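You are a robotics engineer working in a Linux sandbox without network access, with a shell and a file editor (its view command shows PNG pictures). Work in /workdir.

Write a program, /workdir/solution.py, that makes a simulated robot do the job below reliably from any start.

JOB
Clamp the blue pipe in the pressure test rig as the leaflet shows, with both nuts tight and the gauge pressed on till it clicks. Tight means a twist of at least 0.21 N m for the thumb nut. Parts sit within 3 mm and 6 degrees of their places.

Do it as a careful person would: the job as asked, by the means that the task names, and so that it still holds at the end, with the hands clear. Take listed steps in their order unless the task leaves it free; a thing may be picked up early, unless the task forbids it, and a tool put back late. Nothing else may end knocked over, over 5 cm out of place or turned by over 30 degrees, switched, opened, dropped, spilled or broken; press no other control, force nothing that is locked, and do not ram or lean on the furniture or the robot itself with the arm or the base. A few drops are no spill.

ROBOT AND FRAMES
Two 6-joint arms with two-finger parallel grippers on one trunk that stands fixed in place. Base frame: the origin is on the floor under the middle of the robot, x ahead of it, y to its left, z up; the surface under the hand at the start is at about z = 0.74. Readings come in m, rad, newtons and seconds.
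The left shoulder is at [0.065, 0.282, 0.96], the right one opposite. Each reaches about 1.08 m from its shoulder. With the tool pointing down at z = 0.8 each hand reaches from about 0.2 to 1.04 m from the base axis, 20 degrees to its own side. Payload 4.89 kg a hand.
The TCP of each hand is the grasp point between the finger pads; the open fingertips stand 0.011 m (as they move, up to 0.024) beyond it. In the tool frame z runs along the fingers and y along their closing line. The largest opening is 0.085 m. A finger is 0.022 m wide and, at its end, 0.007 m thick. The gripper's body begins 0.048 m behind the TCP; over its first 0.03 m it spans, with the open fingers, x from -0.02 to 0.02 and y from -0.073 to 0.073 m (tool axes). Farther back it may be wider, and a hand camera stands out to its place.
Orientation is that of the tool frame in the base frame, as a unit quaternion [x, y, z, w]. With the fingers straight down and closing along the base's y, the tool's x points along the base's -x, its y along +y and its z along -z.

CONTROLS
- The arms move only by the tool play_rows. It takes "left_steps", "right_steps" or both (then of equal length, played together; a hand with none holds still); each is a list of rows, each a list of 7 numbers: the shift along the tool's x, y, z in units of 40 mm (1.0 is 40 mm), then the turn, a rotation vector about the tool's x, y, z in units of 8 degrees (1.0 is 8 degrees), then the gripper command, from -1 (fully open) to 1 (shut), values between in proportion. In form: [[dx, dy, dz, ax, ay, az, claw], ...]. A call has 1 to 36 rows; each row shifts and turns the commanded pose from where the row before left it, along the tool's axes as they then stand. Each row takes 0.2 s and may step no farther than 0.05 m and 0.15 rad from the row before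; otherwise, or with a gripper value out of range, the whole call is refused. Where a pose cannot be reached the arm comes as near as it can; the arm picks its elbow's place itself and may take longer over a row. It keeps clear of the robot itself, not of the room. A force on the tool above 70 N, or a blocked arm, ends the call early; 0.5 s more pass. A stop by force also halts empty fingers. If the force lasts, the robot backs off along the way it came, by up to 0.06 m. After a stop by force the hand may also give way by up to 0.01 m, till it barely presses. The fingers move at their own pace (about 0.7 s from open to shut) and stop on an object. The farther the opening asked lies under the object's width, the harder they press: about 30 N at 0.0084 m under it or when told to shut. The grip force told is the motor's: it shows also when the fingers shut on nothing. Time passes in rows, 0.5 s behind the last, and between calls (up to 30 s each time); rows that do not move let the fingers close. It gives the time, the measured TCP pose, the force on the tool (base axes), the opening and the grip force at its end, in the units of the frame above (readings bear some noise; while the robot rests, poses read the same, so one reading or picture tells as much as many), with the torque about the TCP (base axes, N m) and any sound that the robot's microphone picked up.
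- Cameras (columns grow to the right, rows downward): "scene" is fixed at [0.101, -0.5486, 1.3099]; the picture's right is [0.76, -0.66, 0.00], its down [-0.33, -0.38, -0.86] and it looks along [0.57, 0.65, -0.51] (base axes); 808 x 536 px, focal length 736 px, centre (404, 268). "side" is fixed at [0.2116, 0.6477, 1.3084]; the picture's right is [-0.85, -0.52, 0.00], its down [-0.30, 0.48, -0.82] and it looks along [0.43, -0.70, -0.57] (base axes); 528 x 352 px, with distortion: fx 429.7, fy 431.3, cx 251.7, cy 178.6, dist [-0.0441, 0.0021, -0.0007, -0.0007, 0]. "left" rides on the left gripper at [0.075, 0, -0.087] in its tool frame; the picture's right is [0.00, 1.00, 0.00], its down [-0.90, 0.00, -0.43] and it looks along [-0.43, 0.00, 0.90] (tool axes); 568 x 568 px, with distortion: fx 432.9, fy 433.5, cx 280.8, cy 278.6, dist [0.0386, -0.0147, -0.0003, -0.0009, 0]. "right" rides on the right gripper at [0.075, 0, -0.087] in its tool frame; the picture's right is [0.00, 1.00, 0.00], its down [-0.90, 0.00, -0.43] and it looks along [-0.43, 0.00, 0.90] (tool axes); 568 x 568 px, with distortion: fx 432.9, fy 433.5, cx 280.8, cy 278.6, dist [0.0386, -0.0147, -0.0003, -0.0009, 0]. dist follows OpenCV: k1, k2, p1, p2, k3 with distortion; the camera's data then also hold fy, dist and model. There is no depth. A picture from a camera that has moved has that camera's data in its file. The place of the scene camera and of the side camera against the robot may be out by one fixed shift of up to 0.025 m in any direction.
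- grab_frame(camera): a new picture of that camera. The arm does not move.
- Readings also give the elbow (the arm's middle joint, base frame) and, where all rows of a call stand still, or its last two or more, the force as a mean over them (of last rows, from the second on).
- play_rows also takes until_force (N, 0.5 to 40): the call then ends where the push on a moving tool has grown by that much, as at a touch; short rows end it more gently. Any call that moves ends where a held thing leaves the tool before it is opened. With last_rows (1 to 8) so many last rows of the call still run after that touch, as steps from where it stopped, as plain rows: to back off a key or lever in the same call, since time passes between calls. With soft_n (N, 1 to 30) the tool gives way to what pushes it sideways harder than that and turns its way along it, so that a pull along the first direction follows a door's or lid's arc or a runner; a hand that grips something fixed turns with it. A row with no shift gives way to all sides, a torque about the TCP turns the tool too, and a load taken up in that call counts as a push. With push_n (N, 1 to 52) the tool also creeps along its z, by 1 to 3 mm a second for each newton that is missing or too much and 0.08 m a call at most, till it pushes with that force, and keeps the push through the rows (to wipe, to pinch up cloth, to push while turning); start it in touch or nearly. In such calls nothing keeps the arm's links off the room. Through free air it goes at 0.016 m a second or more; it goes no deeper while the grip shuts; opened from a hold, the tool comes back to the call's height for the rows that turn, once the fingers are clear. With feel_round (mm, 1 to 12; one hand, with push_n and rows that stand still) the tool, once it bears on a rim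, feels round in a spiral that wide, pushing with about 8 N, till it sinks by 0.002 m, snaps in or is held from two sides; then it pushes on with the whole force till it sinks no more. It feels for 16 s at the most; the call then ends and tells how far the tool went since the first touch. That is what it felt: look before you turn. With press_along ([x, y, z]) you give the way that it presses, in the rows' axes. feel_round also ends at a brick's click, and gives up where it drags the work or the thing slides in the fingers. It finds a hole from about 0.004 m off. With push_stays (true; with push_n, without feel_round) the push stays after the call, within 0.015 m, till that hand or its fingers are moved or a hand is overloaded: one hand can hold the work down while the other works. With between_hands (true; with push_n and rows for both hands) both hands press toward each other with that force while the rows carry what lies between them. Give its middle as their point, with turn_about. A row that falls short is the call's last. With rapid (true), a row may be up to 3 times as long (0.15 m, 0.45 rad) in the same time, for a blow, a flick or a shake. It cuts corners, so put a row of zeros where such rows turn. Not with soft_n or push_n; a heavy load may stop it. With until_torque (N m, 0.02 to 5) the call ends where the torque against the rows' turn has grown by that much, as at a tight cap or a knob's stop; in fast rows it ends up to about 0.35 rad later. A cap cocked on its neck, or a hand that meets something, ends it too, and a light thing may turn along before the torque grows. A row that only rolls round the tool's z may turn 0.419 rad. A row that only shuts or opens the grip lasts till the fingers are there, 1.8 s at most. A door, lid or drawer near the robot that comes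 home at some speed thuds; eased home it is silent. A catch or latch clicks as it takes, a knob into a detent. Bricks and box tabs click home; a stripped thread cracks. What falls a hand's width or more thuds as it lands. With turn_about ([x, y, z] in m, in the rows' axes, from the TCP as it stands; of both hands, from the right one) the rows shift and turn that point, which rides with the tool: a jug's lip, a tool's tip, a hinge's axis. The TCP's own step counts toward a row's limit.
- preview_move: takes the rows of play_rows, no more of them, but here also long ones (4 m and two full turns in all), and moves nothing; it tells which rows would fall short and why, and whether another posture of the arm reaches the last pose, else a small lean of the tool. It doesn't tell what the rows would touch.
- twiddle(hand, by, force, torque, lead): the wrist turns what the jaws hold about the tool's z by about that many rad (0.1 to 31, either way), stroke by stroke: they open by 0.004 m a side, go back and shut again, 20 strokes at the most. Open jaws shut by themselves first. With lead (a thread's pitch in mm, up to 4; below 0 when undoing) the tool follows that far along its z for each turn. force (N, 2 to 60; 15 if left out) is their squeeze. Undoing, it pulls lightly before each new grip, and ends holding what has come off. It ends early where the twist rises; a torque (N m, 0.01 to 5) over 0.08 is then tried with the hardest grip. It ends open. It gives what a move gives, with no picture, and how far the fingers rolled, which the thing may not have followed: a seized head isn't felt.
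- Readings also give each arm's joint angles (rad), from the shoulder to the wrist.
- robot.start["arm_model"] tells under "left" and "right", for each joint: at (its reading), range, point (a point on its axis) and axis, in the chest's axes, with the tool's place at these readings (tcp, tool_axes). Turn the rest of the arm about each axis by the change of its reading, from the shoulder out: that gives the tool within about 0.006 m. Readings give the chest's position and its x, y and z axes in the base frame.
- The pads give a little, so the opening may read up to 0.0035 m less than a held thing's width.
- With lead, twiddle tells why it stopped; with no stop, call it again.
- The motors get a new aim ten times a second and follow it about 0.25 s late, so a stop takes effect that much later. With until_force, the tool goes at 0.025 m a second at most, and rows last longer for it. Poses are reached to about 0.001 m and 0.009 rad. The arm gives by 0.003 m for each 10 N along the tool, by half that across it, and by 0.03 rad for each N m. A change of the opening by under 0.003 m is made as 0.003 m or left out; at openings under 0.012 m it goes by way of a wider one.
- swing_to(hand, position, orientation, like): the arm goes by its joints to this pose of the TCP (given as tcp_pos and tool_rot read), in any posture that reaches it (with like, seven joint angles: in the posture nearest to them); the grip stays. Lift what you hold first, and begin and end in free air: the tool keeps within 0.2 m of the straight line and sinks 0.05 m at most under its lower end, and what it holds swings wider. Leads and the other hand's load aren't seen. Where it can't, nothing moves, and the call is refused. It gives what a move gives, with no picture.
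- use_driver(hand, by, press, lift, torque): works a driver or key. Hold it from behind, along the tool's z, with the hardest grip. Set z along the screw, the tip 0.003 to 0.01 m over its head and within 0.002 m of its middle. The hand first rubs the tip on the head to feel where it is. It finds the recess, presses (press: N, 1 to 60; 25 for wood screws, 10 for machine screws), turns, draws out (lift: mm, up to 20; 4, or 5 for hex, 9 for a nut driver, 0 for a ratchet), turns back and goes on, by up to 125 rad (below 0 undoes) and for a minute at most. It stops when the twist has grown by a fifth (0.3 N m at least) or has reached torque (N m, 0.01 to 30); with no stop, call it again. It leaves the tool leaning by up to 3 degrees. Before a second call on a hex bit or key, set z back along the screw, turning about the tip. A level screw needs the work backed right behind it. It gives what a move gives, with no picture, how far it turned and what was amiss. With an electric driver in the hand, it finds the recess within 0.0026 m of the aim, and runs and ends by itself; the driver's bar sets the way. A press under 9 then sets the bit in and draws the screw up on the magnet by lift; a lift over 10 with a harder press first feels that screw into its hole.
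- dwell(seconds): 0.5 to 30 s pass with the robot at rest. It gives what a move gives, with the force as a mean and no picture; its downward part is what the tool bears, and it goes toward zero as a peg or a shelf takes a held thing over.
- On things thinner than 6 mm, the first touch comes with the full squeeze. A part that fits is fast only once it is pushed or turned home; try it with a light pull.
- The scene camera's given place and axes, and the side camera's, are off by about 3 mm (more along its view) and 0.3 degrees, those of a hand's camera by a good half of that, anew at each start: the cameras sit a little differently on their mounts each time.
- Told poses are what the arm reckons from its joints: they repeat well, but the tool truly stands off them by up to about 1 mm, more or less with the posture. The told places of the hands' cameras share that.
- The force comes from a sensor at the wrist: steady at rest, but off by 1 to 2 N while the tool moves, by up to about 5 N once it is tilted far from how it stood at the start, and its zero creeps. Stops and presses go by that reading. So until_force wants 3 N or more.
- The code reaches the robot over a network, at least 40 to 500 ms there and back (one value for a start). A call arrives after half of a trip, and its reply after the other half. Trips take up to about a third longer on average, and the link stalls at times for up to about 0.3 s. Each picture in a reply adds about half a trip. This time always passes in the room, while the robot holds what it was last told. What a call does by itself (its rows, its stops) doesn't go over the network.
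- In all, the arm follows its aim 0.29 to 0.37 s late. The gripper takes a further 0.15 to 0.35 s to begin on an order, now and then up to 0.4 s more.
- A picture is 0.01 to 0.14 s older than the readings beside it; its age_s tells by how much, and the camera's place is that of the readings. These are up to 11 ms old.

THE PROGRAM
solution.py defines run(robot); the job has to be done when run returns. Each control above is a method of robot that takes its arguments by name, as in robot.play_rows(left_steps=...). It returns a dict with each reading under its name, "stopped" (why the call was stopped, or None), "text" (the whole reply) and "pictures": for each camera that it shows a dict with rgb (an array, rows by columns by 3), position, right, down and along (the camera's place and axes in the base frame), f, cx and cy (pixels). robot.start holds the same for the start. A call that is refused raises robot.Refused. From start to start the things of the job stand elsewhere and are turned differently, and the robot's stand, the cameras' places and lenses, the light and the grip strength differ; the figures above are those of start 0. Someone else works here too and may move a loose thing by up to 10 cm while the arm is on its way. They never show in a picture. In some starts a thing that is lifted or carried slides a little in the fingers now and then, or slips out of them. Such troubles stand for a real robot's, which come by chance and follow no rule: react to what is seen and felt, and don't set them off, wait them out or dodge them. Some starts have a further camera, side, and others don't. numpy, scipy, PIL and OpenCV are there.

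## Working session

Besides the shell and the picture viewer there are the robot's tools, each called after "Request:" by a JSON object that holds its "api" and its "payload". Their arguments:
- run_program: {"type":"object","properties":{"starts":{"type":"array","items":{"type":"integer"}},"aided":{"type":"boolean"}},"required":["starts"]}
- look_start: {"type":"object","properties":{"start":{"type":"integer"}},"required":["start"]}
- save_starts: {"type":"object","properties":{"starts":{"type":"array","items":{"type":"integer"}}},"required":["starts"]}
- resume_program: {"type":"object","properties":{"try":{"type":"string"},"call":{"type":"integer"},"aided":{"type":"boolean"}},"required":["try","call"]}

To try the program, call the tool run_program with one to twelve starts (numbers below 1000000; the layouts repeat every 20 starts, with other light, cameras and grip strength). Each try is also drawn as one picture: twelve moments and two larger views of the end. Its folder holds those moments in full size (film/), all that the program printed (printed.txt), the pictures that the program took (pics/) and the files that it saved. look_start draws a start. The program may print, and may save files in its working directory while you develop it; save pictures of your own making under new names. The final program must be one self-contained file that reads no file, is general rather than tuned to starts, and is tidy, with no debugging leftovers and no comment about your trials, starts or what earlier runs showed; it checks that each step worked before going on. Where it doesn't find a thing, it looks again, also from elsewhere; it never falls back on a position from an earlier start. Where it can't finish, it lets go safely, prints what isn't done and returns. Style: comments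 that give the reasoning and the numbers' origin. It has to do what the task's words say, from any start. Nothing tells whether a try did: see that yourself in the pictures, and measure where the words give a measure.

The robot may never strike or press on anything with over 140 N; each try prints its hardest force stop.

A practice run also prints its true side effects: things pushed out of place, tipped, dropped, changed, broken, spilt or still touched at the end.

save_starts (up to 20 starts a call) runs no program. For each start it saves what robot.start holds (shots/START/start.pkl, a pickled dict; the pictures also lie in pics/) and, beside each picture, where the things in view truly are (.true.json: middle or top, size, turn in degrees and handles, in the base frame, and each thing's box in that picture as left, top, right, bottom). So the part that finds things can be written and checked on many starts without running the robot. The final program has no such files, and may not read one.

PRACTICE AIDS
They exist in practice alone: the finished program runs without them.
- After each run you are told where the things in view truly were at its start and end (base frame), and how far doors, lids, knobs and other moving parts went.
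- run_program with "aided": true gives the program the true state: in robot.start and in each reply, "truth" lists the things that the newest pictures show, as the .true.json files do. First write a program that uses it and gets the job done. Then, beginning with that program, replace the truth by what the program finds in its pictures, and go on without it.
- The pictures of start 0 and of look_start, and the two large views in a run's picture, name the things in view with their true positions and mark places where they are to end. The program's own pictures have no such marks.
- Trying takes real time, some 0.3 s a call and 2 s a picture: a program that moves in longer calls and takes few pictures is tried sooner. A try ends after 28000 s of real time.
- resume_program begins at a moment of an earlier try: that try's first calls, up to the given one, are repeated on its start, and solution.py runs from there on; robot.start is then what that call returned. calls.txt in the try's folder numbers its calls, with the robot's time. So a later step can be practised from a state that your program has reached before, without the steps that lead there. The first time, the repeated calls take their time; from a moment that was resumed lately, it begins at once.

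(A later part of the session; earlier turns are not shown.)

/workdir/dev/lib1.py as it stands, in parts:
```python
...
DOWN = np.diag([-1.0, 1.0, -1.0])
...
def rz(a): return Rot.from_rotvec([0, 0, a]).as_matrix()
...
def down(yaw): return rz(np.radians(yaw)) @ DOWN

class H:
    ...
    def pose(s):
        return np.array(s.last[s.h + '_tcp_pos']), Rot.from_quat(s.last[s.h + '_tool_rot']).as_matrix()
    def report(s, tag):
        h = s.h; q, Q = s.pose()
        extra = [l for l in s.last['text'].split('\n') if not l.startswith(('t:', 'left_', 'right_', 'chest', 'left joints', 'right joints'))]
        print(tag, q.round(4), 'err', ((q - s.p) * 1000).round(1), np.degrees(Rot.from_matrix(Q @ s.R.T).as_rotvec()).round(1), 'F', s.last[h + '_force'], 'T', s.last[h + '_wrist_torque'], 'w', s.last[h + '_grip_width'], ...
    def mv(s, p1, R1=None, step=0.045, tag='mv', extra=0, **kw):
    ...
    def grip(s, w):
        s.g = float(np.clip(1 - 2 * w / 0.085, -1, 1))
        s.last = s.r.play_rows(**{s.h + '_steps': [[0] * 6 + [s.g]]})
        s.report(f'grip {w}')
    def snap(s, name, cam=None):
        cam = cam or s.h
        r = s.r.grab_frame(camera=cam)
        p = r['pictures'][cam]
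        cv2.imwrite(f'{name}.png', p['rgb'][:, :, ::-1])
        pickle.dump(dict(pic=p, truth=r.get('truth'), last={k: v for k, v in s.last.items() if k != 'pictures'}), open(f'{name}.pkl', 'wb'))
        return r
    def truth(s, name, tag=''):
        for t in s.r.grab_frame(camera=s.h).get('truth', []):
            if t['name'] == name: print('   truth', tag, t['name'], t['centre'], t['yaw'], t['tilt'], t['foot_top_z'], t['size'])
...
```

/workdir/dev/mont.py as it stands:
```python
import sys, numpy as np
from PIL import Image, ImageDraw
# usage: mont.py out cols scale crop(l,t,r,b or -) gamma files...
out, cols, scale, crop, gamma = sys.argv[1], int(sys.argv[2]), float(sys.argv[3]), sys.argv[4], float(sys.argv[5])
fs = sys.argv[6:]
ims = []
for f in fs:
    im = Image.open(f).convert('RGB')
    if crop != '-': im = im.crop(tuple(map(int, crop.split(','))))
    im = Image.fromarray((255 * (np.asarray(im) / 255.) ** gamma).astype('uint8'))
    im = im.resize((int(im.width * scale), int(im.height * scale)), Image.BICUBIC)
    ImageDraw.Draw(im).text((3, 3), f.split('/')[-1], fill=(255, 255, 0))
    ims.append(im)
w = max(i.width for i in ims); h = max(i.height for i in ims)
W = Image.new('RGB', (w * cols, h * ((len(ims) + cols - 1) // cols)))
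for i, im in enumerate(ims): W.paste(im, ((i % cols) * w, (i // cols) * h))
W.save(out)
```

View /workdir/tmp/a.png

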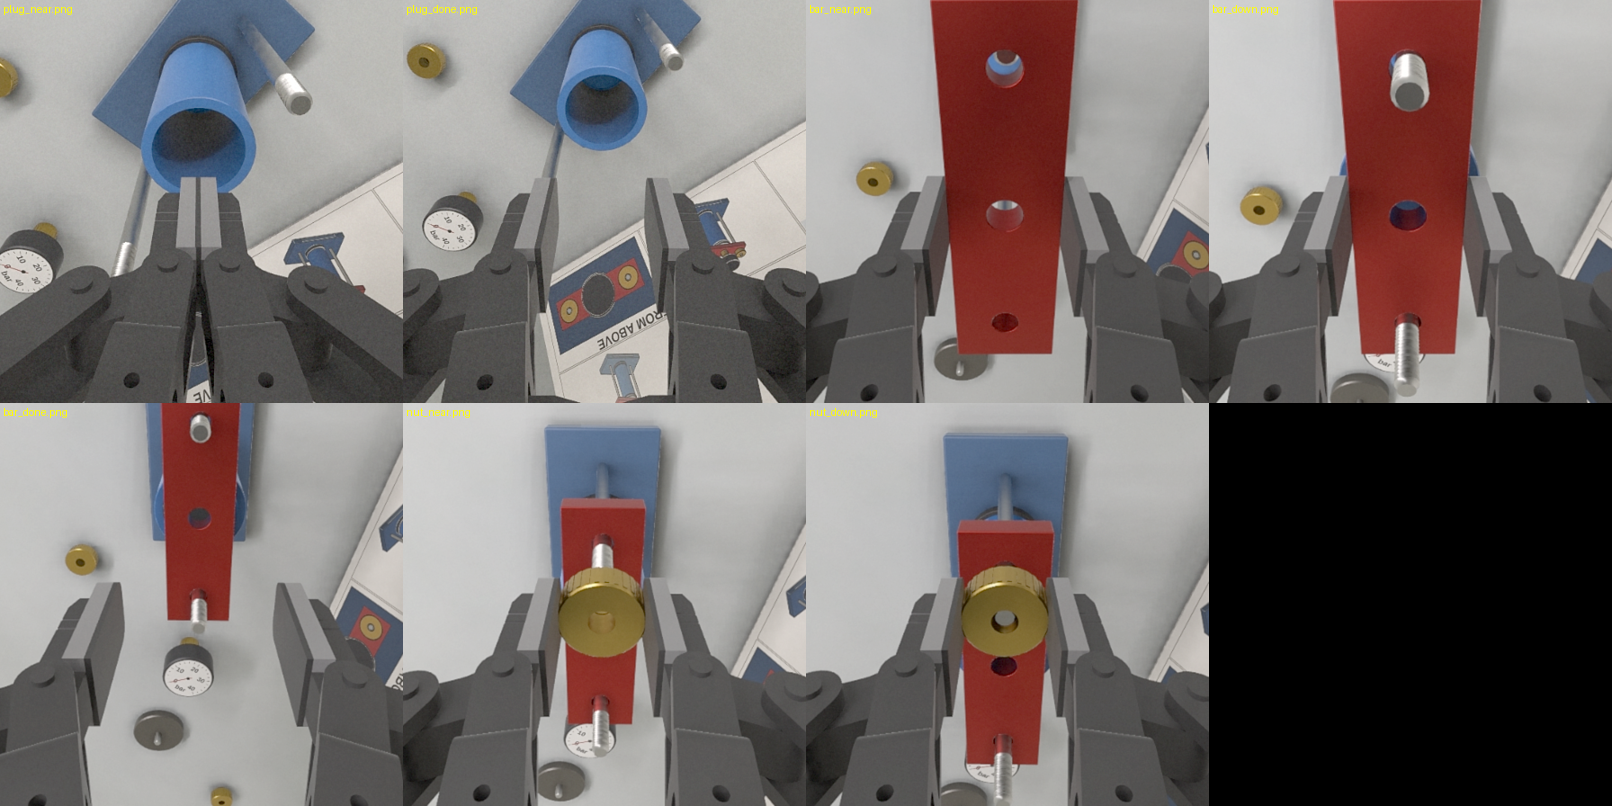

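```bash
cd /workdir; sed -n 30,38p runs/009_start4/calls.txt; cat > dev/e8.py <<'EOF'

def run(robot):
    L = H(robot, 'left'); R = H(robot, 'right')
    base = [0.631, 0.023]; yaw = 103; plug = [0.447, 0.299]; bar = [0.52, -0.321]
    L.mv(plug + [0.85], DOWN); L.mv(plug + [0.7935], step=0.01); L.grip(0)
    L.mv(plug + [1.0]); L.mv(base + [1.0], down(yaw - 140)); L.mv(base + [0.94], step=0.02); L.snap('plug_near')
    L.mv(base + [0.91], step=0.003, until_force=10); L.truth('end plug'); L.grip(0.03)
    L.mv(base + [0.99]); L.snap('plug_done'); L.truth('end plug')
    L.mv([0.5, 0.5, 1.08], DOWN)
    R.grip(0.056); R.mv(bar + [0.99], down(139 - 180)); R.mv(bar + [0.80]); R.mv(bar + [0.766], step=0.01); R.grip(0)
    R.mv(bar + [0.99]); R.mv(base + [0.99], down(yaw - 180)); R.mv(base + [0.95], step=0.02); R.snap('bar_near'); R.truth('clamp bar')
    R.mv(base + [0.91], step=0.003, until_force=8); R.snap('bar_down'); R.truth('clamp bar')
    R.grip(0.05); R.mv(base + [0.99]); R.snap('bar_done')
    nut = [0.545, -0.097]
    rod = list(np.array(base) + 0.047 * np.array([np.cos(np.radians(yaw)), np.sin(np.radians(yaw))]))
    R.mv(nut + [0.99], DOWN); R.mv(nut + [0.80]); R.mv(nut + [0.7685], step=0.01); R.grip(0)
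    R.mv(nut + [0.99]); R.mv(rod + [0.99], down(yaw - 180)); R.mv(rod + [0.958], step=0.01); R.snap('nut_near'); R.truth('thumb nut')
    R.mv(rod + [0.93], step=0.002, until_force=5); R.snap('nut_down'); R.truth('thumb nut')
    for i in range(3):
        R.last = robot.twiddle(hand='right', by=20, force=15, torque=0.07, lead=1.25); R.report('twiddle'); print({k: v for k, v in R.last.items() if not k.startswith(('left_', 'right_', 'text', 'truth', 'chest'))})
        R.truth('thumb nut'); R.truth('clamp bar'); R.truth('pipe test base'); R.snap(f'tw{i}')
EOF
cat dev/lib1.py dev/e8.py > solution.py
```

```text
30 49.7 s grab_frame
31 51.8 s play_rows
32 54.4 s play_rows
33 54.8 s grab_frame
34 56.9 s play_rows
35 57.3 s grab_frame
36 59.9 s play_rows
37 61.5 s play_rows
38 63.6 s play_rows
```

Request:
{"api": "resume_program", "payload": {"try": "runs/009_start4", "call": 35, "aided": true}}

```text
start 4: the program ran to its end; ended at 332 s after 57 calls; force stops 0; side effects: none; picture: runs/010_start4/film.png
truly, at the start (base frame, m): pipe test base middle [0.631, 0.023, 0.83], turned 103.0 degrees; seal ring middle [0.661, 0.34, 0.745], turned -122.0 degrees; water pipe middle [0.605, 0.226, 0.795], turned 76.0 degrees; end plug middle [0.427, 0.235, 0.766], turned -83.0 degrees; clamp bar middle [0.52, -0.321, 0.746], turned 139.0 degrees; thumb nut middle [0.545, -0.097, 0.747], turned 66.0 degrees; thumb nut middle [0.764, -0.408, 0.747], turned -67.0 degrees; pressure gauge middle [0.668, -0.179, 0.765], turned -18.0 degrees; gauge holder middle [0.66, -0.31, 0.751], turned -90.0 degrees
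truly, at the end (base frame, m): pipe test base middle [0.631, 0.024, 0.83], turned 103.0 degrees; seal ring middle [0.63, 0.024, 0.763], turned -161.0 degrees; water pipe middle [0.631, 0.023, 0.823], turned 40.0 degrees; end plug middle [0.631, 0.024, 0.891], turned -121.0 degrees; clamp bar middle [0.63, 0.024, 0.897], turned 104.0 degrees; thumb nut middle [0.62, 0.069, 0.906], turned -8.0 degrees; thumb nut middle [0.764, -0.408, 0.747], turned -67.0 degrees; pressure gauge middle [0.668, -0.179, 0.765], turned -18.0 degrees; leaflet middle [0.891, 0.012, 0.873], turned -90.0 degrees; gauge holder middle [0.66, -0.31, 0.751], turned -90.0 degrees
0.936] -11.0 0 [0.929, 0.944] [0.028, 0.028, 0.015]
   truth  thumb nut [0.764, -0.408, 0.747] -67.0 0 [0.74, 0.755] [0.028, 0.028, 0.015]
mv [0.62   0.0691 0.9359] err [-0.4  0.3  5.9] [0.2 0.  0.1] F [1.1, -0.7, 0.0] T [0.14, 0.17, 0.01] w 0.0275 25.6 t 129.9 stopped in row 14 (right hand): the force on the tool changed by as much as was asked; the commanded pose now lies on the row's line, as far along as the tool got
   truth  thumb nut [0.62, 0.069, 0.915] -10.0 0 [0.907, 0.922] [0.028, 0.028, 0.015]
   truth  thumb nut [0.764, -0.408, 0.747] -67.0 0 [0.74, 0.755] [0.028, 0.028, 0.015]
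twiddle [0.6203 0.0692 0.9343] err [ 0.3  0.1 -1.6] [ -0.8   1.  -39.3] F [-0.2, -0.2, -0.5] T [0.03, -0.03, 0.0] w 0.0419 0.0 t 196.5 fingers rolled: 16.406 strokes: 6
{'stopped': None, 't': 196.5, 'fingers rolled': 16.406, 'strokes': 6, 'pictures': {}}
   truth  thumb nut [0.62, 0.069, 0.912] 131.0 0 [0.904, 0.919] [0.028, 0.028, 0.015]
   truth  thumb nut [0.764, -0.408, 0.747] -67.0 0 [0.74, 0.755] [0.028, 0.028, 0.015]
   truth  clamp bar [0.631, 0.023, 0.894] 103.0 0 [0.888, 0.9] [0.128, 0.036, 0.012]
   truth  pipe test base [0.631, 0.023, 0.83] 103.0 0 [0.74, 0.92] [0.15, 0.084, 0.18]
twiddle [0.6203 0.0695 0.9313] err [ 0.3  0.4 -4.6] [ -1.    0.7 -38.9] F [0.3, -0.3, 0.3] T [0.05, 0.04, 0.0] w 0.0424 0.0 t 262.8 fingers rolled: 15.708 strokes: 6
{'stopped': None, 't': 262.8, 'fingers rolled': 15.708, 'strokes': 6, 'pictures': {}}
   truth  thumb nut [0.62, 0.069, 0.908] -41.0 0 [0.901, 0.916] [0.028, 0.028, 0.015]
   truth  thumb nut [0.764, -0.408, 0.747] -67.0 0 [0.74, 0.755] [0.028, 0.028, 0.015]
   truth  clamp bar [0.631, 0.023, 0.894] 103.0 0 [0.888, 0.9] [0.128, 0.036, 0.012]
   truth  pipe test base [0.631, 0.023, 0.83] 103.0 0 [0.74, 0.92] [0.15, 0.084, 0.18]
twiddle [0.6203 0.0696 0.9297] err [ 0.3  0.5 -6.2] [-0.2  1.6 53.9] F [-0.3, -0.1, 0.2] T [0.02, -0.05, 0.0] w 0.0416 0.2 t 329.7 fingers rolled: 11.484 strokes: 6 stopped: the twist at the wrist rose to the torque asked for
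{'stopped': 'the twist at the wrist rose to the torque asked for', 't': 329.7, 'fingers rolled': 11.484, 'strokes': 6, 'pictures': {}}
   truth  thumb nut [0.62, 0.069, 0.906] -8.0 0 [0.899, 0.914] [0.028, 0.028, 0.015]
   truth  thumb nut [0.764, -0.408, 0.747] -67.0 0 [0.74, 0.755] [0.028, 0.028, 0.015]
   truth  clamp bar [0.63, 0.024, 0.897] 104.0 6 [0.884, 0.91] [0.128, 0.036, 0.012]
   truth  pipe test base [0.631, 0.024, 0.83] 103.0 0 [0.74, 0.92] [0.15, 0.084, 0.18]
```

```bash
cd /workdir; R=$(ls -d runs/* | tail -1); echo $R; grep -E "truth|stopped|grip|hear|sound|twid" $R/printed.txt | cut -c1-700; python3 dev/mont.py tmp/a.png 4 0.9 60,120,508,568 0.6 $R/{plug_near,plug_done,bar_near,bar_down,bar_done,nut_near,nut_down,tw0,tw1,tw2}.png; tail -22 $R/calls.txt
```

```text
runs/010_start4
grip 0 [0.447  0.2994 0.7935] err [0.  0.4 0. ] [ 0.2 -0.1  0.2] F [-0.2, 0.5, 0.5] T [-0.07, 0.0, 0.01] w 0.0096 26.0 t 63.2
mv [0.6322 0.0232 0.9175] err [1.2 0.2 7.5] [ 0.1 -0.   0.2] F [-0.5, 0.8, 1.4] T [-0.12, -0.06, 0.02] w 0.0096 25.6 t 73.5 stopped in row 10 (left hand): the force on the tool changed by as much as was asked; the commanded pose now lies on the row's line, as far along as the tool got
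   truth  end plug [0.631, 0.023, 0.89] -122.0 0 [0.864, 0.917] [0.054, 0.054, 0.052]
grip 0.03 [0.6321 0.0232 0.9175] err [-0.1  0.   0. ] [0.  0.1 0. ] F [-0.4, 0.5, 0.5] T [-0.08, -0.06, 0.02] w 0.0296 0.0 t 75.7
   truth  end plug [0.631, 0.024, 0.89] -122.0 0 [0.864, 0.916] [0.054, 0.054, 0.052]
grip 0.056 [ 0.4998 -0.4997  1.0806] err [0.1 0.2 0. ] [0. 0. 0.] F [0.2, -0.4, -0.7] T [0.06, 0.03, -0.01] w 0.056 0.0 t 83.7
grip 0 [ 0.52   -0.3208  0.7657] err [ 0.   0.2 -0.3] [0.2 0.3 0.1] F [-0.8, -1.0, 2.0] T [0.12, 0.15, 0.02] w 0.036 25.9 t 91.8
   truth  clamp bar [0.631, 0.023, 0.931] 103.0 0 [0.925, 0.937] [0.128, 0.036, 0.012]
mv [0.6308 0.0233 0.9136] err [-0.2  0.3  3.6] [0.1 0.2 0.1] F [-0.6, -0.8, 1.1] T [0.08, 0.0, 0.0] w 0.036 25.5 t 103.6 stopped in row 14 (right hand): the force on the tool changed by as much as was asked; the commanded pose now lies on the row's line, as far along as the tool got
   truth  clamp bar [0.631, 0.023, 0.894] 103.0 0 [0.888, 0.9] [0.128, 0.036, 0.012]
grip 0.05 [0.6308 0.0234 0.9136] err [0.  0.1 0. ] [0. 0. 0.] F [-0.6, -0.6, 0.1] T [0.08, -0.08, 0.0] w 0.0496 0.0 t 106.5
grip 0 [ 0.5451 -0.0972  0.7687] err [ 0.1 -0.2  0.2] [ 0.  -0.1 -0.2] F [0.5, -0.8, 0.0] T [0.09, 0.08, 0.01] w 0.0275 25.8 t 117.9
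   truth  thumb nut [0.621, 0.069, 0.936] -11.0 0 [0.929, 0.944] [0.028, 0.028, 0.015]
   truth  thumb nut [0.764, -0.408, 0.747] -67.0 0 [0.74, 0.755] [0.028, 0.028, 0.015]
mv [0.62   0.0691 0.9359] err [-0.4  0.3  5.9] [0.2 0.  0.1] F [1.1, -0.7, 0.0] T [0.14, 0.17, 0.01] w 0.0275 25.6 t 129.9 stopped in row 14 (right hand): the force on the tool changed by as much as was asked; the commanded pose now lies on the row's line, as far along as the tool got
   truth  thumb nut [0.62, 0.069, 0.915] -10.0 0 [0.907, 0.922] [0.028, 0.028, 0.015]
   truth  thumb nut [0.764, -0.408, 0.747] -67.0 0 [0.74, 0.755] [0.028, 0.028, 0.015]
twiddle [0.6203 0.0692 0.9343] err [ 0.3  0.1 -1.6] [ -0.8   1.  -39.3] F [-0.2, -0.2, -0.5] T [0.03, -0.03, 0.0] w 0.0419 0.0 t 196.5 fingers rolled: 16.406 strokes: 6
{'stopped': None, 't': 196.5, 'fingers rolled': 16.406, 'strokes': 6, 'pictures': {}}
   truth  thumb nut [0.62, 0.069, 0.912] 131.0 0 [0.904, 0.919] [0.028, 0.028, 0.015]
   truth  thumb nut [0.764, -0.408, 0.747] -67.0 0 [0.74, 0.755] [0.028, 0.028, 0.015]
   truth  clamp bar [0.631, 0.023, 0.894] 103.0 0 [0.888, 0.9] [0.128, 0.036, 0.012]
   truth  pipe test base [0.631, 0.023, 0.83] 103.0 0 [0.74, 0.92] [0.15, 0.084, 0.18]
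twiddle [0.6203 0.0695 0.9313] err [ 0.3  0.4 -4.6] [ -1.    0.7 -38.9] F [0.3, -0.3, 0.3] T [0.05, 0.04, 0.0] w 0.0424 0.0 t 262.8 fingers rolled: 15.708 strokes: 6
{'stopped': None, 't': 262.8, 'fingers rolled': 15.708, 'strokes': 6, 'pictures': {}}
   truth  thumb nut [0.62, 0.069, 0.908] -41.0 0 [0.901, 0.916] [0.028, 0.028, 0.015]
   truth  thumb nut [0.764, -0.408, 0.747] -67.0 0 [0.74, 0.755] [0.028, 0.028, 0.015]
   truth  clamp bar [0.631, 0.023, 0.894] 103.0 0 [0.888, 0.9] [0.128, 0.036, 0.012]
   truth  pipe test base [0.631, 0.023, 0.83] 103.0 0 [0.74, 0.92] [0.15, 0.084, 0.18]
twiddle [0.6203 0.0696 0.9297] err [ 0.3  0.5 -6.2] [-0.2  1.6 53.9] F [-0.3, -0.1, 0.2] T [0.02, -0.05, 0.0] w 0.0416 0.2 t 329.7 fingers rolled: 11.484 strokes: 6 stopped: the twist at the wrist rose to the torque asked for
{'stopped': 'the twist at the wrist rose to the torque asked for', 't': 329.7, 'fingers rolled': 11.484, 'strokes': 6, 'pictures': {}}
   truth  thumb nut [0.62, 0.069, 0.906] -8.0 0 [0.899, 0.914] [0.028, 0.028, 0.015]
   truth  thumb nut [0.764, -0.408, 0.747] -67.0 0 [0.74, 0.755] [0.028, 0.028, 0.015]
   truth  clamp bar [0.63, 0.024, 0.897] 104.0 6 [0.884, 0.91] [0.128, 0.036, 0.012]
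   truth  pipe test base [0.631, 0.024, 0.83] 103.0 0 [0.74, 0.92] [0.15, 0.084, 0.18]
71 123.1 s play_rows
72 125.0 s play_rows
73 125.3 s grab_frame
74 125.9 s grab_frame
75 129.9 s play_rows
76 130.3 s grab_frame
77 130.9 s grab_frame
78 196.5 s twiddle
79 196.9 s grab_frame
80 197.4 s grab_frame
81 198.0 s grab_frame
82 198.6 s grab_frame
83 262.8 s twiddle
84 263.1 s grab_frame
85 263.7 s grab_frame
86 264.3 s grab_frame
87 264.8 s grab_frame
88 329.7 s twiddle
89 330.1 s grab_frame
90 330.7 s grab_frame
91 331.2 s grab_frame
92 331.8 s grab_frame
```

View /workdir/tmp/a.png

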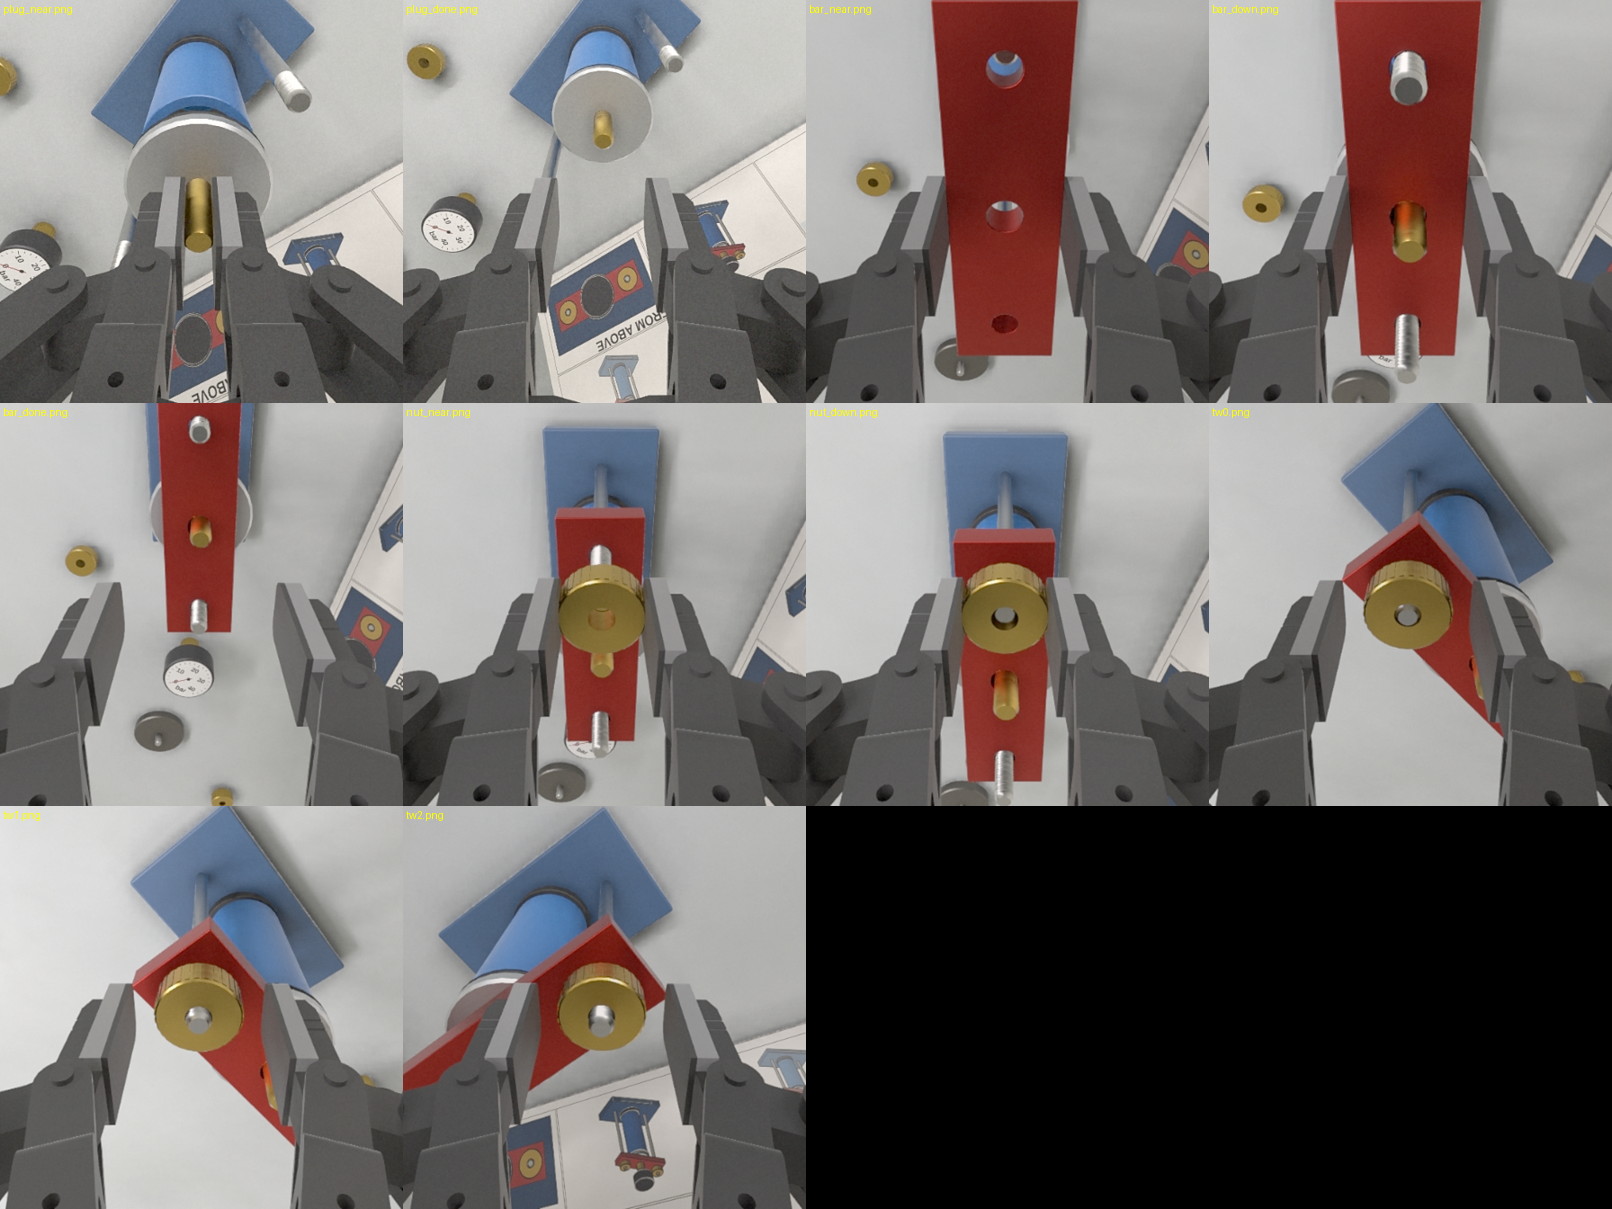

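```bash
cd /workdir; cat > dev/e9.py <<'EOF'

def run(robot):
    L = H(robot, 'left'); R = H(robot, 'right')
    base = [0.631, 0.023]; yaw = 103
    def tw(**kw):
        R.last = robot.twiddle(hand='right', **kw); R.report('twiddle ' + str(kw)); R.p, R.R = R.pose(); R.g = 1 - 2 * R.last['right_grip_width'] / 0.085
    def tr():
        for t in robot.grab_frame(camera='scene')['truth']:
            if t['centre'][2] > 0.8 and t['name'] != 'leaflet': print('   truth', t['name'], t['centre'], t['yaw'], t['tilt'], t['foot_top_z'])
    R.mv(R.p + [0, 0, 0.05])
    nut = [0.764, -0.408]
    u = np.array([np.cos(np.radians(yaw)), np.sin(np.radians(yaw))])
    rodA = list(base + 0.047 * u); rodB = list(base - 0.047 * u)
    R.mv(nut + [0.99], DOWN); R.mv(nut + [0.80]); R.mv(nut + [0.7685], step=0.01); R.grip(0)
    R.mv(nut + [0.99]); R.mv(rodB + [0.99], DOWN); R.mv(rodB + [0.958], step=0.01)
    R.mv(rodB + [0.93], step=0.002, until_force=5)
    tot = 0
    for i in range(4):
        tw(by=20, force=15, torque=0.07, lead=1.25); tr()
        if R.last['stopped']: break
    R.grip(0)
    for i in range(14):
        R.mv(R.p, R.R @ rz(0.08), extra=3)
        if abs(R.last['right_wrist_torque'][2]) > 0.3: break
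    tr()
    R.grip(0.045); R.mv(rodB + [0.99], DOWN); R.mv(rodA + [0.99]); R.mv(rodA + [0.929], step=0.01)
    tw(by=6, force=15, torque=0.3, lead=1.25); tr(); R.snap('tight')
    R.grip(0)
    for i in range(6):
        R.mv(R.p, R.R @ rz(0.01), extra=3)
        if abs(R.last['right_wrist_torque'][2]) > 0.33: break
    tr()
    R.grip(0.07); R.mv(rodA + [0.99], DOWN)
    g = [0.668, -0.179]
    R.mv(g + [0.99]); R.mv(g + [0.84]); R.mv(g + [0.789], step=0.01); R.grip(0)
    R.mv(g + [1.0]); R.mv(base + [1.0], down(yaw - 180)); R.mv(base + [0.975], step=0.01); R.snap('g_near')
    R.mv(base + [0.94], step=0.002, until_force=4); tr()
    for i in range(16):
        R.mv(R.p - [0, 0, 0.001], extra=2)
        if R.last['right_force'][2] > 35: break
    tr(); R.snap('g_down')
EOF
cat dev/lib1.py dev/e9.py > solution.py
```

```text
(no output)
```

Request:
{"api": "resume_program", "payload": {"try": "runs/010_start4", "call": 83, "aided": true}}

```text
start 4: the program ran to its end; ended at 597 s after 76 calls; force stops 0; side effects: rig gauge is still touched; picture: runs/011_start4/film.png
truly, at the start (base frame, m): pipe test base middle [0.631, 0.023, 0.83], turned 103.0 degrees; seal ring middle [0.661, 0.34, 0.745], turned -122.0 degrees; water pipe middle [0.605, 0.226, 0.795], turned 76.0 degrees; end plug middle [0.427, 0.235, 0.766], turned -83.0 degrees; clamp bar middle [0.52, -0.321, 0.746], turned 139.0 degrees; thumb nut middle [0.545, -0.097, 0.747], turned 66.0 degrees; thumb nut middle [0.764, -0.408, 0.747], turned -67.0 degrees; pressure gauge middle [0.668, -0.179, 0.765], turned -18.0 degrees; gauge holder middle [0.66, -0.31, 0.751], turned -90.0 degrees
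truly, at the end (base frame, m): pipe test base middle [0.631, 0.023, 0.83], turned 103.0 degrees; seal ring middle [0.631, 0.024, 0.763], turned -161.0 degrees; water pipe middle [0.632, 0.023, 0.823], turned 40.0 degrees; end plug middle [0.632, 0.023, 0.89], turned -122.0 degrees; clamp bar middle [0.631, 0.022, 0.894], turned 103.0 degrees; thumb nut middle [0.621, 0.069, 0.908], turned 60.0 degrees; thumb nut middle [0.641, -0.023, 0.907], turned 84.0 degrees; pressure gauge middle [0.632, 0.023, 0.926], turned -95.0 degrees; leaflet middle [0.891, 0.012, 0.873], turned -90.0 degrees; gauge holder middle [0.66, -0.31, 0.751], turned -90.0 degrees
essure gauge [0.631, 0.023, 0.939] -95.0 0 [0.914, 0.964]
mv [0.631  0.0233 0.9628] err [ 0.  -0.3  1.2] [0.2 0.  0. ] F [0.8, 2.2, -1.3] T [0.15, -0.08, 0.0] w 0.0496 25.5 t 570.6
mv [0.6311 0.0234 0.9618] err [ 0.1 -0.2  1.2] [ 0.2 -0.1 -0. ] F [0.8, 3.2, 0.4] T [0.21, -0.03, 0.01] w 0.0496 25.3 t 572.3
mv [0.6311 0.0231 0.9614] err [ 0.1 -0.5  1.8] [ 0.2 -0.1 -0. ] F [0.9, 3.0, -0.1] T [0.15, -0.01, 0.0] w 0.0496 25.6 t 574.0
mv [0.6313 0.0233 0.9607] err [ 0.3 -0.3  2.1] [0.2 0.  0. ] F [0.6, 3.1, 0.2] T [0.18, -0.01, 0.02] w 0.0496 25.9 t 575.7
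mv [0.6314 0.0232 0.9586] err [ 0.4 -0.4  1. ] [0.2 0.  0. ] F [0.0, 2.5, -0.6] T [0.25, -0.13, 0.0] w 0.0496 25.8 t 577.4
mv [0.6311 0.0232 0.9573] err [ 0.1 -0.4  0.7] [ 0.1 -0.2 -0. ] F [1.3, 2.5, -1.4] T [0.19, -0.07, 0.0] w 0.0496 25.5 t 579.0
mv [0.6307 0.0231 0.9565] err [-0.3 -0.5  0.9] [ 0.2 -0.1 -0. ] F [1.1, 2.9, -0.8] T [0.17, -0.08, 0.0] w 0.0496 25.5 t 580.7
mv [0.6308 0.0234 0.9553] err [-0.2 -0.2  0.7] [0. 0. 0.] F [0.5, -0.1, -1.1] T [0.2, 0.01, 0.01] w 0.0496 25.3 t 582.4
mv [0.6308 0.0233 0.9553] err [-0.2 -0.3  1.7] [0.2 0.  0. ] F [1.1, 2.0, -1.3] T [0.24, 0.0, 0.01] w 0.0496 26.1 t 584.0
mv [0.6308 0.0231 0.9546] err [-0.2 -0.5  2. ] [ 0.2 -0.1 -0. ] F [1.1, 2.5, -0.2] T [0.29, -0.01, 0.01] w 0.0496 26.0 t 585.7
mv [0.6313 0.0233 0.952 ] err [ 0.3 -0.3  0.4] [0. 0. 0.] F [-0.1, 0.3, -1.0] T [0.13, -0.1, 0.01] w 0.0496 25.8 t 587.4
mv [0.6312 0.0232 0.952 ] err [ 0.2 -0.4  1.4] [ 0.3 -0.1  0. ] F [0.2, 2.1, -0.6] T [0.22, -0.11, 0.01] w 0.0496 25.4 t 589.0
mv [0.6312 0.0231 0.9511] err [ 0.2 -0.5  1.5] [ 0.2 -0.1 -0. ] F [0.3, 2.6, 0.0] T [0.23, -0.11, 0.01] w 0.0496 25.3 t 590.7
mv [0.6309 0.0232 0.9509] err [-0.1 -0.4  2.3] [ 0.1 -0.2 -0. ] F [1.6, 2.5, 1.2] T [0.13, -0.18, 0.02] w 0.0496 25.8 t 592.4
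mv [0.6311 0.0232 0.9507] err [ 0.1 -0.4  3.1] [ 0.1 -0.2 -0. ] F [0.1, 2.5, 3.3] T [0.12, -0.08, 0.02] w 0.0496 25.8 t 594.1
mv [0.6312 0.0232 0.9506] err [ 0.2 -0.4  4. ] [-0.1 -0.1 -0. ] F [-0.6, 2.6, 6.0] T [0.08, -0.08, 0.02] w 0.0496 25.9 t 595.7
   truth pipe test base [0.631, 0.023, 0.83] 103.0 0 [0.74, 0.92]
   truth water pipe [0.632, 0.023, 0.823] 40.0 0 [0.768, 0.878]
   truth end plug [0.632, 0.023, 0.89] -122.0 0 [0.864, 0.917]
   truth clamp bar [0.631, 0.022, 0.894] 103.0 0 [0.888, 0.9]
   truth thumb nut [0.621, 0.069, 0.908] 60.0 0 [0.9, 0.915]
   truth thumb nut [0.641, -0.023, 0.907] 84.0 0 [0.9, 0.915]
   truth pressure gauge [0.632, 0.023, 0.926] -95.0 1 [0.901, 0.952]
```

```bash
cd /workdir; R=$(ls -d runs/* | tail -1); echo $R; cat $R/printed.txt | cut -c1-300 | tail -n +8; python3 dev/mont.py tmp/a.png 3 0.9 60,120,508,568 0.6 $R/{tight,g_near,g_down}.png; tail -2 $R/calls.txt
```

```text
runs/011_start4
mv [ 0.642  -0.0237  0.958 ] err [ 0.4 -0.9  0. ] [0.  0.1 0.1] F [0.6, -0.7, 0.2] T [0.13, 0.08, 0.01] w 0.0275 26.0 t 281.4
mv [ 0.6416 -0.0225  0.9362] err [0.  0.3 6.2] [0.1 0.  0.1] F [1.3, 2.0, -2.3] T [0.07, -0.03, 0.01] w 0.0275 26.3 t 284.8 stopped in row 13 (right hand): the force on the tool changed by as much as was asked; the commanded pose now lies on the row's line, as far along as the tool got
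twiddle {'by': 20, 'force': 15, 'torque': 0.07, 'lead': 1.25} [ 0.6413 -0.0225  0.9349] err [-0.3  0.  -1.3] [  -0.5   -0.6 -129.5] F [0.3, -0.8, -0.1] T [0.12, 0.03, -0.01] w 0.0419 0.1 t 351.3 fingers rolled: 17.977 strokes: 7
   truth pipe test base [0.631, 0.023, 0.83] 103.0 0 [0.74, 0.92]
   truth water pipe [0.632, 0.023, 0.823] 40.0 0 [0.768, 0.878]
   truth end plug [0.632, 0.023, 0.89] -122.0 0 [0.864, 0.916]
   truth clamp bar [0.631, 0.023, 0.894] 103.0 0 [0.888, 0.9]
   truth thumb nut [0.621, 0.069, 0.908] -42.0 0 [0.901, 0.916]
   truth thumb nut [0.641, -0.022, 0.912] -18.0 0 [0.904, 0.919]
twiddle {'by': 20, 'force': 15, 'torque': 0.07, 'lead': 1.25} [ 0.6411 -0.0226  0.9317] err [-0.2 -0.1 -3.2] [ 0.3 -0.3  0.9] F [-0.3, -1.2, 0.4] T [0.17, -0.04, 0.0] w 0.0416 0.1 t 417.4 fingers rolled: 15.708 strokes: 6
   truth pipe test base [0.631, 0.023, 0.83] 103.0 0 [0.74, 0.92]
   truth water pipe [0.631, 0.023, 0.823] 39.0 0 [0.768, 0.878]
   truth end plug [0.632, 0.023, 0.89] -122.0 0 [0.864, 0.916]
   truth clamp bar [0.631, 0.023, 0.894] 103.0 0 [0.888, 0.9]
   truth thumb nut [0.621, 0.069, 0.908] -42.0 0 [0.901, 0.916]
   truth thumb nut [0.641, -0.023, 0.909] 162.0 0 [0.901, 0.916]
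twiddle {'by': 20, 'force': 15, 'torque': 0.07, 'lead': 1.25} [ 0.6412 -0.0226  0.9304] err [ 0.1  0.  -1.3] [  -0.    -1.7 -169.4] F [-0.2, -0.8, -0.9] T [0.11, -0.03, 0.0] w 0.0416 0.0 t 466.1 fingers rolled: 7.069 strokes: 5 stopped: the twist at the wrist rose to the torque asked for
   truth pipe test base [0.631, 0.023, 0.83] 103.0 0 [0.74, 0.92]
   truth water pipe [0.631, 0.023, 0.823] 40.0 0 [0.768, 0.878]
   truth end plug [0.631, 0.023, 0.89] -122.0 1 [0.864, 0.917]
   truth clamp bar [0.631, 0.022, 0.894] 103.0 1 [0.887, 0.901]
   truth thumb nut [0.621, 0.069, 0.908] -42.0 0 [0.901, 0.916]
   truth thumb nut [0.641, -0.023, 0.907] 108.0 0 [0.9, 0.915]
grip 0 [ 0.6412 -0.0226  0.9304] err [0. 0. 0.] [0. 0. 0.] F [0.1, -0.9, -0.6] T [0.13, 0.01, 0.0] w 0.0272 26.1 t 468.3
mv [ 0.6412 -0.0226  0.9304] err [0. 0. 0.] [0.  0.  0.1] F [0.0, -0.3, 0.0] T [0.13, 0.05, 0.13] w 0.0272 25.7 t 470.1
mv [ 0.6412 -0.0226  0.9304] err [0. 0. 0.] [0.  0.1 0.3] F [0.5, -0.6, -0.4] T [0.21, 0.12, 0.16] w 0.0272 26.1 t 472.0
mv [ 0.6411 -0.0226  0.9304] err [-0.1  0.   0. ] [ 0.  -0.2  0.4] F [-0.1, -1.1, -0.3] T [0.21, 0.0, 0.2] w 0.0272 25.7 t 473.9
mv [ 0.6412 -0.0225  0.9304] err [0.  0.1 0. ] [ 0.  -0.1  0.6] F [-0.5, 0.0, -0.5] T [0.03, -0.08, 0.28] w 0.0272 25.4 t 475.7
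mv [ 0.6412 -0.0225  0.9304] err [0.  0.1 0. ] [0.1 0.  0.5] F [-0.8, 0.3, -0.2] T [-0.03, -0.18, 0.3] w 0.0275 26.1 t 477.6
mv [ 0.6413 -0.0225  0.9304] err [0.1 0.1 0. ] [0.1 0.1 0.7] F [0.6, 0.1, -0.2] T [-0.15, -0.03, 0.18] w 0.0275 25.9 t 479.5
mv [ 0.6413 -0.0224  0.9303] err [ 0.1  0.2 -0.1] [-0.2  0.3  0.3] F [0.5, -0.2, -0.4] T [0.1, 0.06, 0.21] w 0.028 25.9 t 481.4
mv [ 0.6412 -0.0224  0.9303] err [ 0.   0.2 -0.1] [-0.3 -0.1  0.4] F [0.4, 0.1, -0.4] T [0.08, 0.02, 0.18] w 0.028 26.0 t 483.2
mv [ 0.6413 -0.0224  0.9303] err [ 0.1  0.2 -0.1] [-0.2 -0.   0.5] F [-0.6, -1.0, 0.3] T [0.12, -0.09, 0.11] w 0.028 25.7 t 485.1
mv [ 0.6413 -0.0224  0.9303] err [ 0.1  0.2 -0.1] [-0.2  0.   0. ] F [0.0, -1.2, -0.5] T [0.11, -0.04, 0.03] w 0.0275 25.6 t 487.0
mv [ 0.6413 -0.0224  0.9303] err [ 0.1  0.2 -0.1] [-0.1  0.2  0.4] F [0.2, -0.2, 0.3] T [0.12, 0.0, 0.14] w 0.0272 25.6 t 488.8
mv [ 0.6412 -0.0224  0.9303] err [ 0.   0.2 -0.1] [-0.  -0.2  0.3] F [0.1, -1.0, 1.4] T [0.13, 0.06, 0.21] w 0.0272 25.5 t 490.7
mv [ 0.6412 -0.0224  0.9303] err [ 0.   0.2 -0.1] [ 0.1 -0.1  0.6] F [0.2, -1.1, 0.4] T [0.12, 0.0, 0.23] w 0.0275 25.8 t 492.6
mv [ 0.6412 -0.0224  0.9303] err [ 0.   0.2 -0.1] [ 0.1 -0.1  0.4] F [-0.6, -0.6, -0.6] T [0.14, -0.11, 0.25] w 0.028 25.5 t 494.4
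   truth pipe test base [0.631, 0.023, 0.83] 103.0 0 [0.74, 0.92]
   truth water pipe [0.632, 0.023, 0.823] 40.0 0 [0.768, 0.878]
   truth end plug [0.632, 0.023, 0.89] -122.0 1 [0.864, 0.917]
   truth clamp bar [0.631, 0.023, 0.894] 104.0 1 [0.887, 0.901]
   truth thumb nut [0.621, 0.069, 0.908] -41.0 0 [0.901, 0.916]
   truth thumb nut [0.641, -0.023, 0.907] 83.0 0 [0.899, 0.915]
grip 0.045 [ 0.6412 -0.0225  0.9302] err [ 0.   0.1 -0.2] [ 0.1 -0.1 -0.1] F [-0.6, -0.4, -0.6] T [0.05, -0.08, 0.0] w 0.0451 0.1 t 496.6
mv [ 0.6414 -0.0225  0.9903] err [-0.2  0.3  0.3] [-0.1  0.  -0.1] F [0.0, -0.3, -0.8] T [0.05, -0.01, -0.01] w 0.0451 0.0 t 498.1
mv [0.6198 0.0689 0.9903] err [-0.6  0.1  0.3] [-0.3  0.  -0.1] F [0.1, -0.8, -0.2] T [0.13, 0.0, 0.01] w 0.0451 0.0 t 499.8
mv [0.6203 0.069  0.9292] err [-0.1  0.2  0.2] [-0.2  0.  -0.1] F [0.1, -0.2, -0.2] T [0.04, 0.01, 0.0] w 0.0448 0.1 t 502.3
twiddle {'by': 6, 'force': 15, 'torque': 0.3, 'lead': 1.25} [0.6206 0.0692 0.9284] err [ 0.2  0.4 -0.6] [ -0.1  -0.1 -12.5] F [0.5, -0.8, 0.0] T [0.11, 0.05, 0.01] w 0.0416 0.1 t 530.5 fingers rolled: 3.77 strokes: 4 stopped: the twist at the wrist rose to the torque asked for
   truth pipe test base [0.631, 0.023, 0.83] 103.0 0 [0.74, 0.92]
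   truth water pipe [0.632, 0.023, 0.823] 40.0 0 [0.768, 0.878]
   truth end plug [0.632, 0.023, 0.89] -122.0 0 [0.864, 0.917]
   truth clamp bar [0.631, 0.023, 0.894] 103.0 0 [0.888, 0.9]
   truth thumb nut [0.621, 0.069, 0.908] 61.0 0 [0.9, 0.915]
   truth thumb nut [0.641, -0.023, 0.907] 84.0 0 [0.9, 0.915]
grip 0 [0.6206 0.0692 0.9285] err [0.  0.  0.1] [0. 0. 0.] F [0.6, -1.6, 0.7] T [0.07, 0.06, -0.01] w 0.0272 25.9 t 534.1
mv [0.6206 0.0692 0.9285] err [0.  0.  0.1] [-0.   0.   0.2] F [0.3, -0.5, -0.1] T [0.1, 0.04, 0.15] w 0.0272 25.6 t 536.0
mv [0.6206 0.0692 0.9285] err [0.  0.  0.1] [-0.  0. -0.] F [0.1, -0.4, 0.0] T [0.06, 0.03, 0.18] w 0.0272 25.8 t 537.9
mv [0.6206 0.0692 0.9285] err [0.  0.  0.1] [0.  0.1 0.1] F [0.6, -1.4, -0.1] T [0.14, 0.05, 0.14] w 0.0272 26.1 t 539.7
mv [0.6206 0.0692 0.9284] err [0. 0. 0.] [ 0.   0.1 -0.1] F [1.3, -0.2, -0.1] T [-0.01, 0.04, 0.16] w 0.0269 25.6 t 541.6
mv [0.6206 0.0692 0.9284] err [0. 0. 0.] [0.  0.1 0.2] F [0.9, -1.0, 0.0] T [0.03, 0.1, 0.18] w 0.0269 26.1 t 543.5
mv [0.6205 0.0692 0.9284] err [-0.1  0.   0. ] [0.  0.1 0.1] F [0.8, -1.0, -0.3] T [0.06, 0.11, 0.17] w 0.0272 25.6 t 545.4
   truth pipe test base [0.631, 0.023, 0.83] 103.0 0 [0.74, 0.92]
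   truth water pipe [0.632, 0.023, 0.823] 40.0 0 [0.768, 0.878]
   truth end plug [0.632, 0.024, 0.89] -122.0 0 [0.864, 0.917]
   truth clamp bar [0.631, 0.023, 0.894] 103.0 0 [0.888, 0.9]
   truth thumb nut [0.621, 0.069, 0.908] 60.0 0 [0.9, 0.915]
   truth thumb nut [0.641, -0.023, 0.907] 84.0 0 [0.9, 0.915]
grip 0.07 [0.6205 0.0693 0.9284] err [-0.1  0.1  0. ] [ 0.   0.1 -0. ] F [0.3, -0.7, -0.5] T [0.09, 0.05, 0.0] w 0.0707 0.1 t 547.8
mv [0.6201 0.0691 0.9893] err [-0.3  0.3 -0.7] [ 0.  -0.1 -0.2] F [-0.4, -1.1, -0.4] T [0.15, -0.06, -0.01] w 0.0707 0.1 t 549.3
mv [ 0.6669 -0.179   0.9901] err [-1.1  0.   0.1] [ 0.1 -0.1 -0.2] F [0.1, -0.8, -0.5] T [0.09, 0.01, -0.01] w 0.0707 0.0 t 551.5
mv [ 0.6672 -0.1792  0.8397] err [-0.8 -0.2 -0.3] [ 0.   0.  -0.2] F [0.2, -0.3, -0.1] T [0.05, 0.01, 0.01] w 0.0707 0.0 t 553.4
mv [ 0.6667 -0.1793  0.7891] err [-1.3 -0.3  0.1] [ 0.   0.  -0.2] F [-0.1, -0.7, -0.6] T [0.1, -0.03, 0.0] w 0.0707 0.1 t 555.6
grip 0 [ 0.6667 -0.1793  0.7892] err [-1.3 -0.3  0.2] [ 0.  -0.1 -0.2] F [0.3, -0.3, -0.5] T [0.05, 0.01, 0.01] w 0.0496 26.5 t 558.2
mv [ 0.6666 -0.1793  0.9999] err [-1.4 -0.3 -0.1] [ 0.   0.  -0.2] F [0.3, -1.1, -1.7] T [0.15, 0.04, -0.01] w 0.0496 25.9 t 560.3
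mv [0.6304 0.0229 1.    ] err [-0.6 -0.1  0. ] [-0.1  0.1  0.1] F [0.2, -1.1, -0.9] T [0.15, 0.02, 0.01] w 0.0496 25.6 t 563.5
mv [0.6306 0.023  0.9756] err [-0.4  0.   0.6] [-0.1  0.1  0.1] F [-0.4, -0.6, -1.8] T [0.07, -0.06, 0.01] w 0.0496 25.4 t 565.2
mv [0.631  0.0236 0.9626] err [ 0.   0.6 22.6] [ 0.3 -0.1  0.1] F [0.3, 0.0, -1.4] T [0.11, -0.06, 0.0] w 0.0496 25.8 t 568.4 stopped in row 9 (right hand): the force on the tool changed by as much as was asked; the commanded pose now lies on the row's line, as far along as the tool got
   truth pipe test base [0.631, 0.023, 0.83] 103.0 0 [0.74, 0.92]
   truth water pipe [0.632, 0.023, 0.823] 40.0 0 [0.768, 0.878]
   truth end plug [0.632, 0.024, 0.89] -122.0 0 [0.864, 0.917]
   truth clamp bar [0.631, 0.023, 0.894] 103.0 0 [0.888, 0.9]
   truth thumb nut [0.621, 0.069, 0.908] 60.0 0 [0.9, 0.915]
   truth thumb nut [0.641, -0.023, 0.907] 84.0 0 [0.9, 0.915]
   truth pressure gauge [0.631, 0.023, 0.939] -95.0 0 [0.914, 0.964]
mv [0.631  0.0233 0.9628] err [ 0.  -0.3  1.2] [0.2 0.  0. ] F [0.8, 2.2, -1.3] T [0.15, -0.08, 0.0] w 0.0496 25.5 t 570.6
mv [0.6311 0.0234 0.9618] err [ 0.1 -0.2  1.2] [ 0.2 -0.1 -0. ] F [0.8, 3.2, 0.4] T [0.21, -0.03, 0.01] w 0.0496 25.3 t 572.3
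mv [0.6311 0.0231 0.9614] err [ 0.1 -0.5  1.8] [ 0.2 -0.1 -0. ] F [0.9, 3.0, -0.1] T [0.15, -0.01, 0.0] w 0.0496 25.6 t 574.0
mv [0.6313 0.0233 0.9607] err [ 0.3 -0.3  2.1] [0.2 0.  0. ] F [0.6, 3.1, 0.2] T [0.18, -0.01, 0.02] w 0.0496 25.9 t 575.7
mv [0.6314 0.0232 0.9586] err [ 0.4 -0.4  1. ] [0.2 0.  0. ] F [0.0, 2.5, -0.6] T [0.25, -0.13, 0.0] w 0.0496 25.8 t 577.4
mv [0.6311 0.0232 0.9573] err [ 0.1 -0.4  0.7] [ 0.1 -0.2 -0. ] F [1.3, 2.5, -1.4] T [0.19, -0.07, 0.0] w 0.0496 25.5 t 579.0
mv [0.6307 0.0231 0.9565] err [-0.3 -0.5  0.9] [ 0.2 -0.1 -0. ] F [1.1, 2.9, -0.8] T [0.17, -0.08, 0.0] w 0.0496 25.5 t 580.7
mv [0.6308 0.0234 0.9553] err [-0.2 -0.2  0.7] [0. 0. 0.] F [0.5, -0.1, -1.1] T [0.2, 0.01, 0.01] w 0.0496 25.3 t 582.4
mv [0.6308 0.0233 0.9553] err [-0.2 -0.3  1.7] [0.2 0.  0. ] F [1.1, 2.0, -1.3] T [0.24, 0.0, 0.01] w 0.0496 26.1 t 584.0
mv [0.6308 0.0231 0.9546] err [-0.2 -0.5  2. ] [ 0.2 -0.1 -0. ] F [1.1, 2.5, -0.2] T [0.29, -0.01, 0.01] w 0.0496 26.0 t 585.7
mv [0.6313 0.0233 0.952 ] err [ 0.3 -0.3  0.4] [0. 0. 0.] F [-0.1, 0.3, -1.0] T [0.13, -0.1, 0.01] w 0.0496 25.8 t 587.4
mv [0.6312 0.0232 0.952 ] err [ 0.2 -0.4  1.4] [ 0.3 -0.1  0. ] F [0.2, 2.1, -0.6] T [0.22, -0.11, 0.01] w 0.0496 25.4 t 589.0
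mv [0.6312 0.0231 0.9511] err [ 0.2 -0.5  1.5] [ 0.2 -0.1 -0. ] F [0.3, 2.6, 0.0] T [0.23, -0.11, 0.01] w 0.0496 25.3 t 590.7
mv [0.6309 0.0232 0.9509] err [-0.1 -0.4  2.3] [ 0.1 -0.2 -0. ] F [1.6, 2.5, 1.2] T [0.13, -0.18, 0.02] w 0.0496 25.8 t 592.4
mv [0.6311 0.0232 0.9507] err [ 0.1 -0.4  3.1] [ 0.1 -0.2 -0. ] F [0.1, 2.5, 3.3] T [0.12, -0.08, 0.02] w 0.0496 25.8 t 594.1
mv [0.6312 0.0232 0.9506] err [ 0.2 -0.4  4. ] [-0.1 -0.1 -0. ] F [-0.6, 2.6, 6.0] T [0.08, -0.08, 0.02] w 0.0496 25.9 t 595.7
   truth pipe test base [0.631, 0.023, 0.83] 103.0 0 [0.74, 0.92]
   truth water pipe [0.632, 0.023, 0.823] 40.0 0 [0.768, 0.878]
   truth end plug [0.632, 0.023, 0.89] -122.0 0 [0.864, 0.917]
   truth clamp bar [0.631, 0.022, 0.894] 103.0 0 [0.888, 0.9]
   truth thumb nut [0.621, 0.069, 0.908] 60.0 0 [0.9, 0.915]
   truth thumb nut [0.641, -0.023, 0.907] 84.0 0 [0.9, 0.915]
   truth pressure gauge [0.632, 0.023, 0.926] -95.0 1 [0.901, 0.952]
158 596.1 s grab_frame
159 596.7 s grab_frame
```

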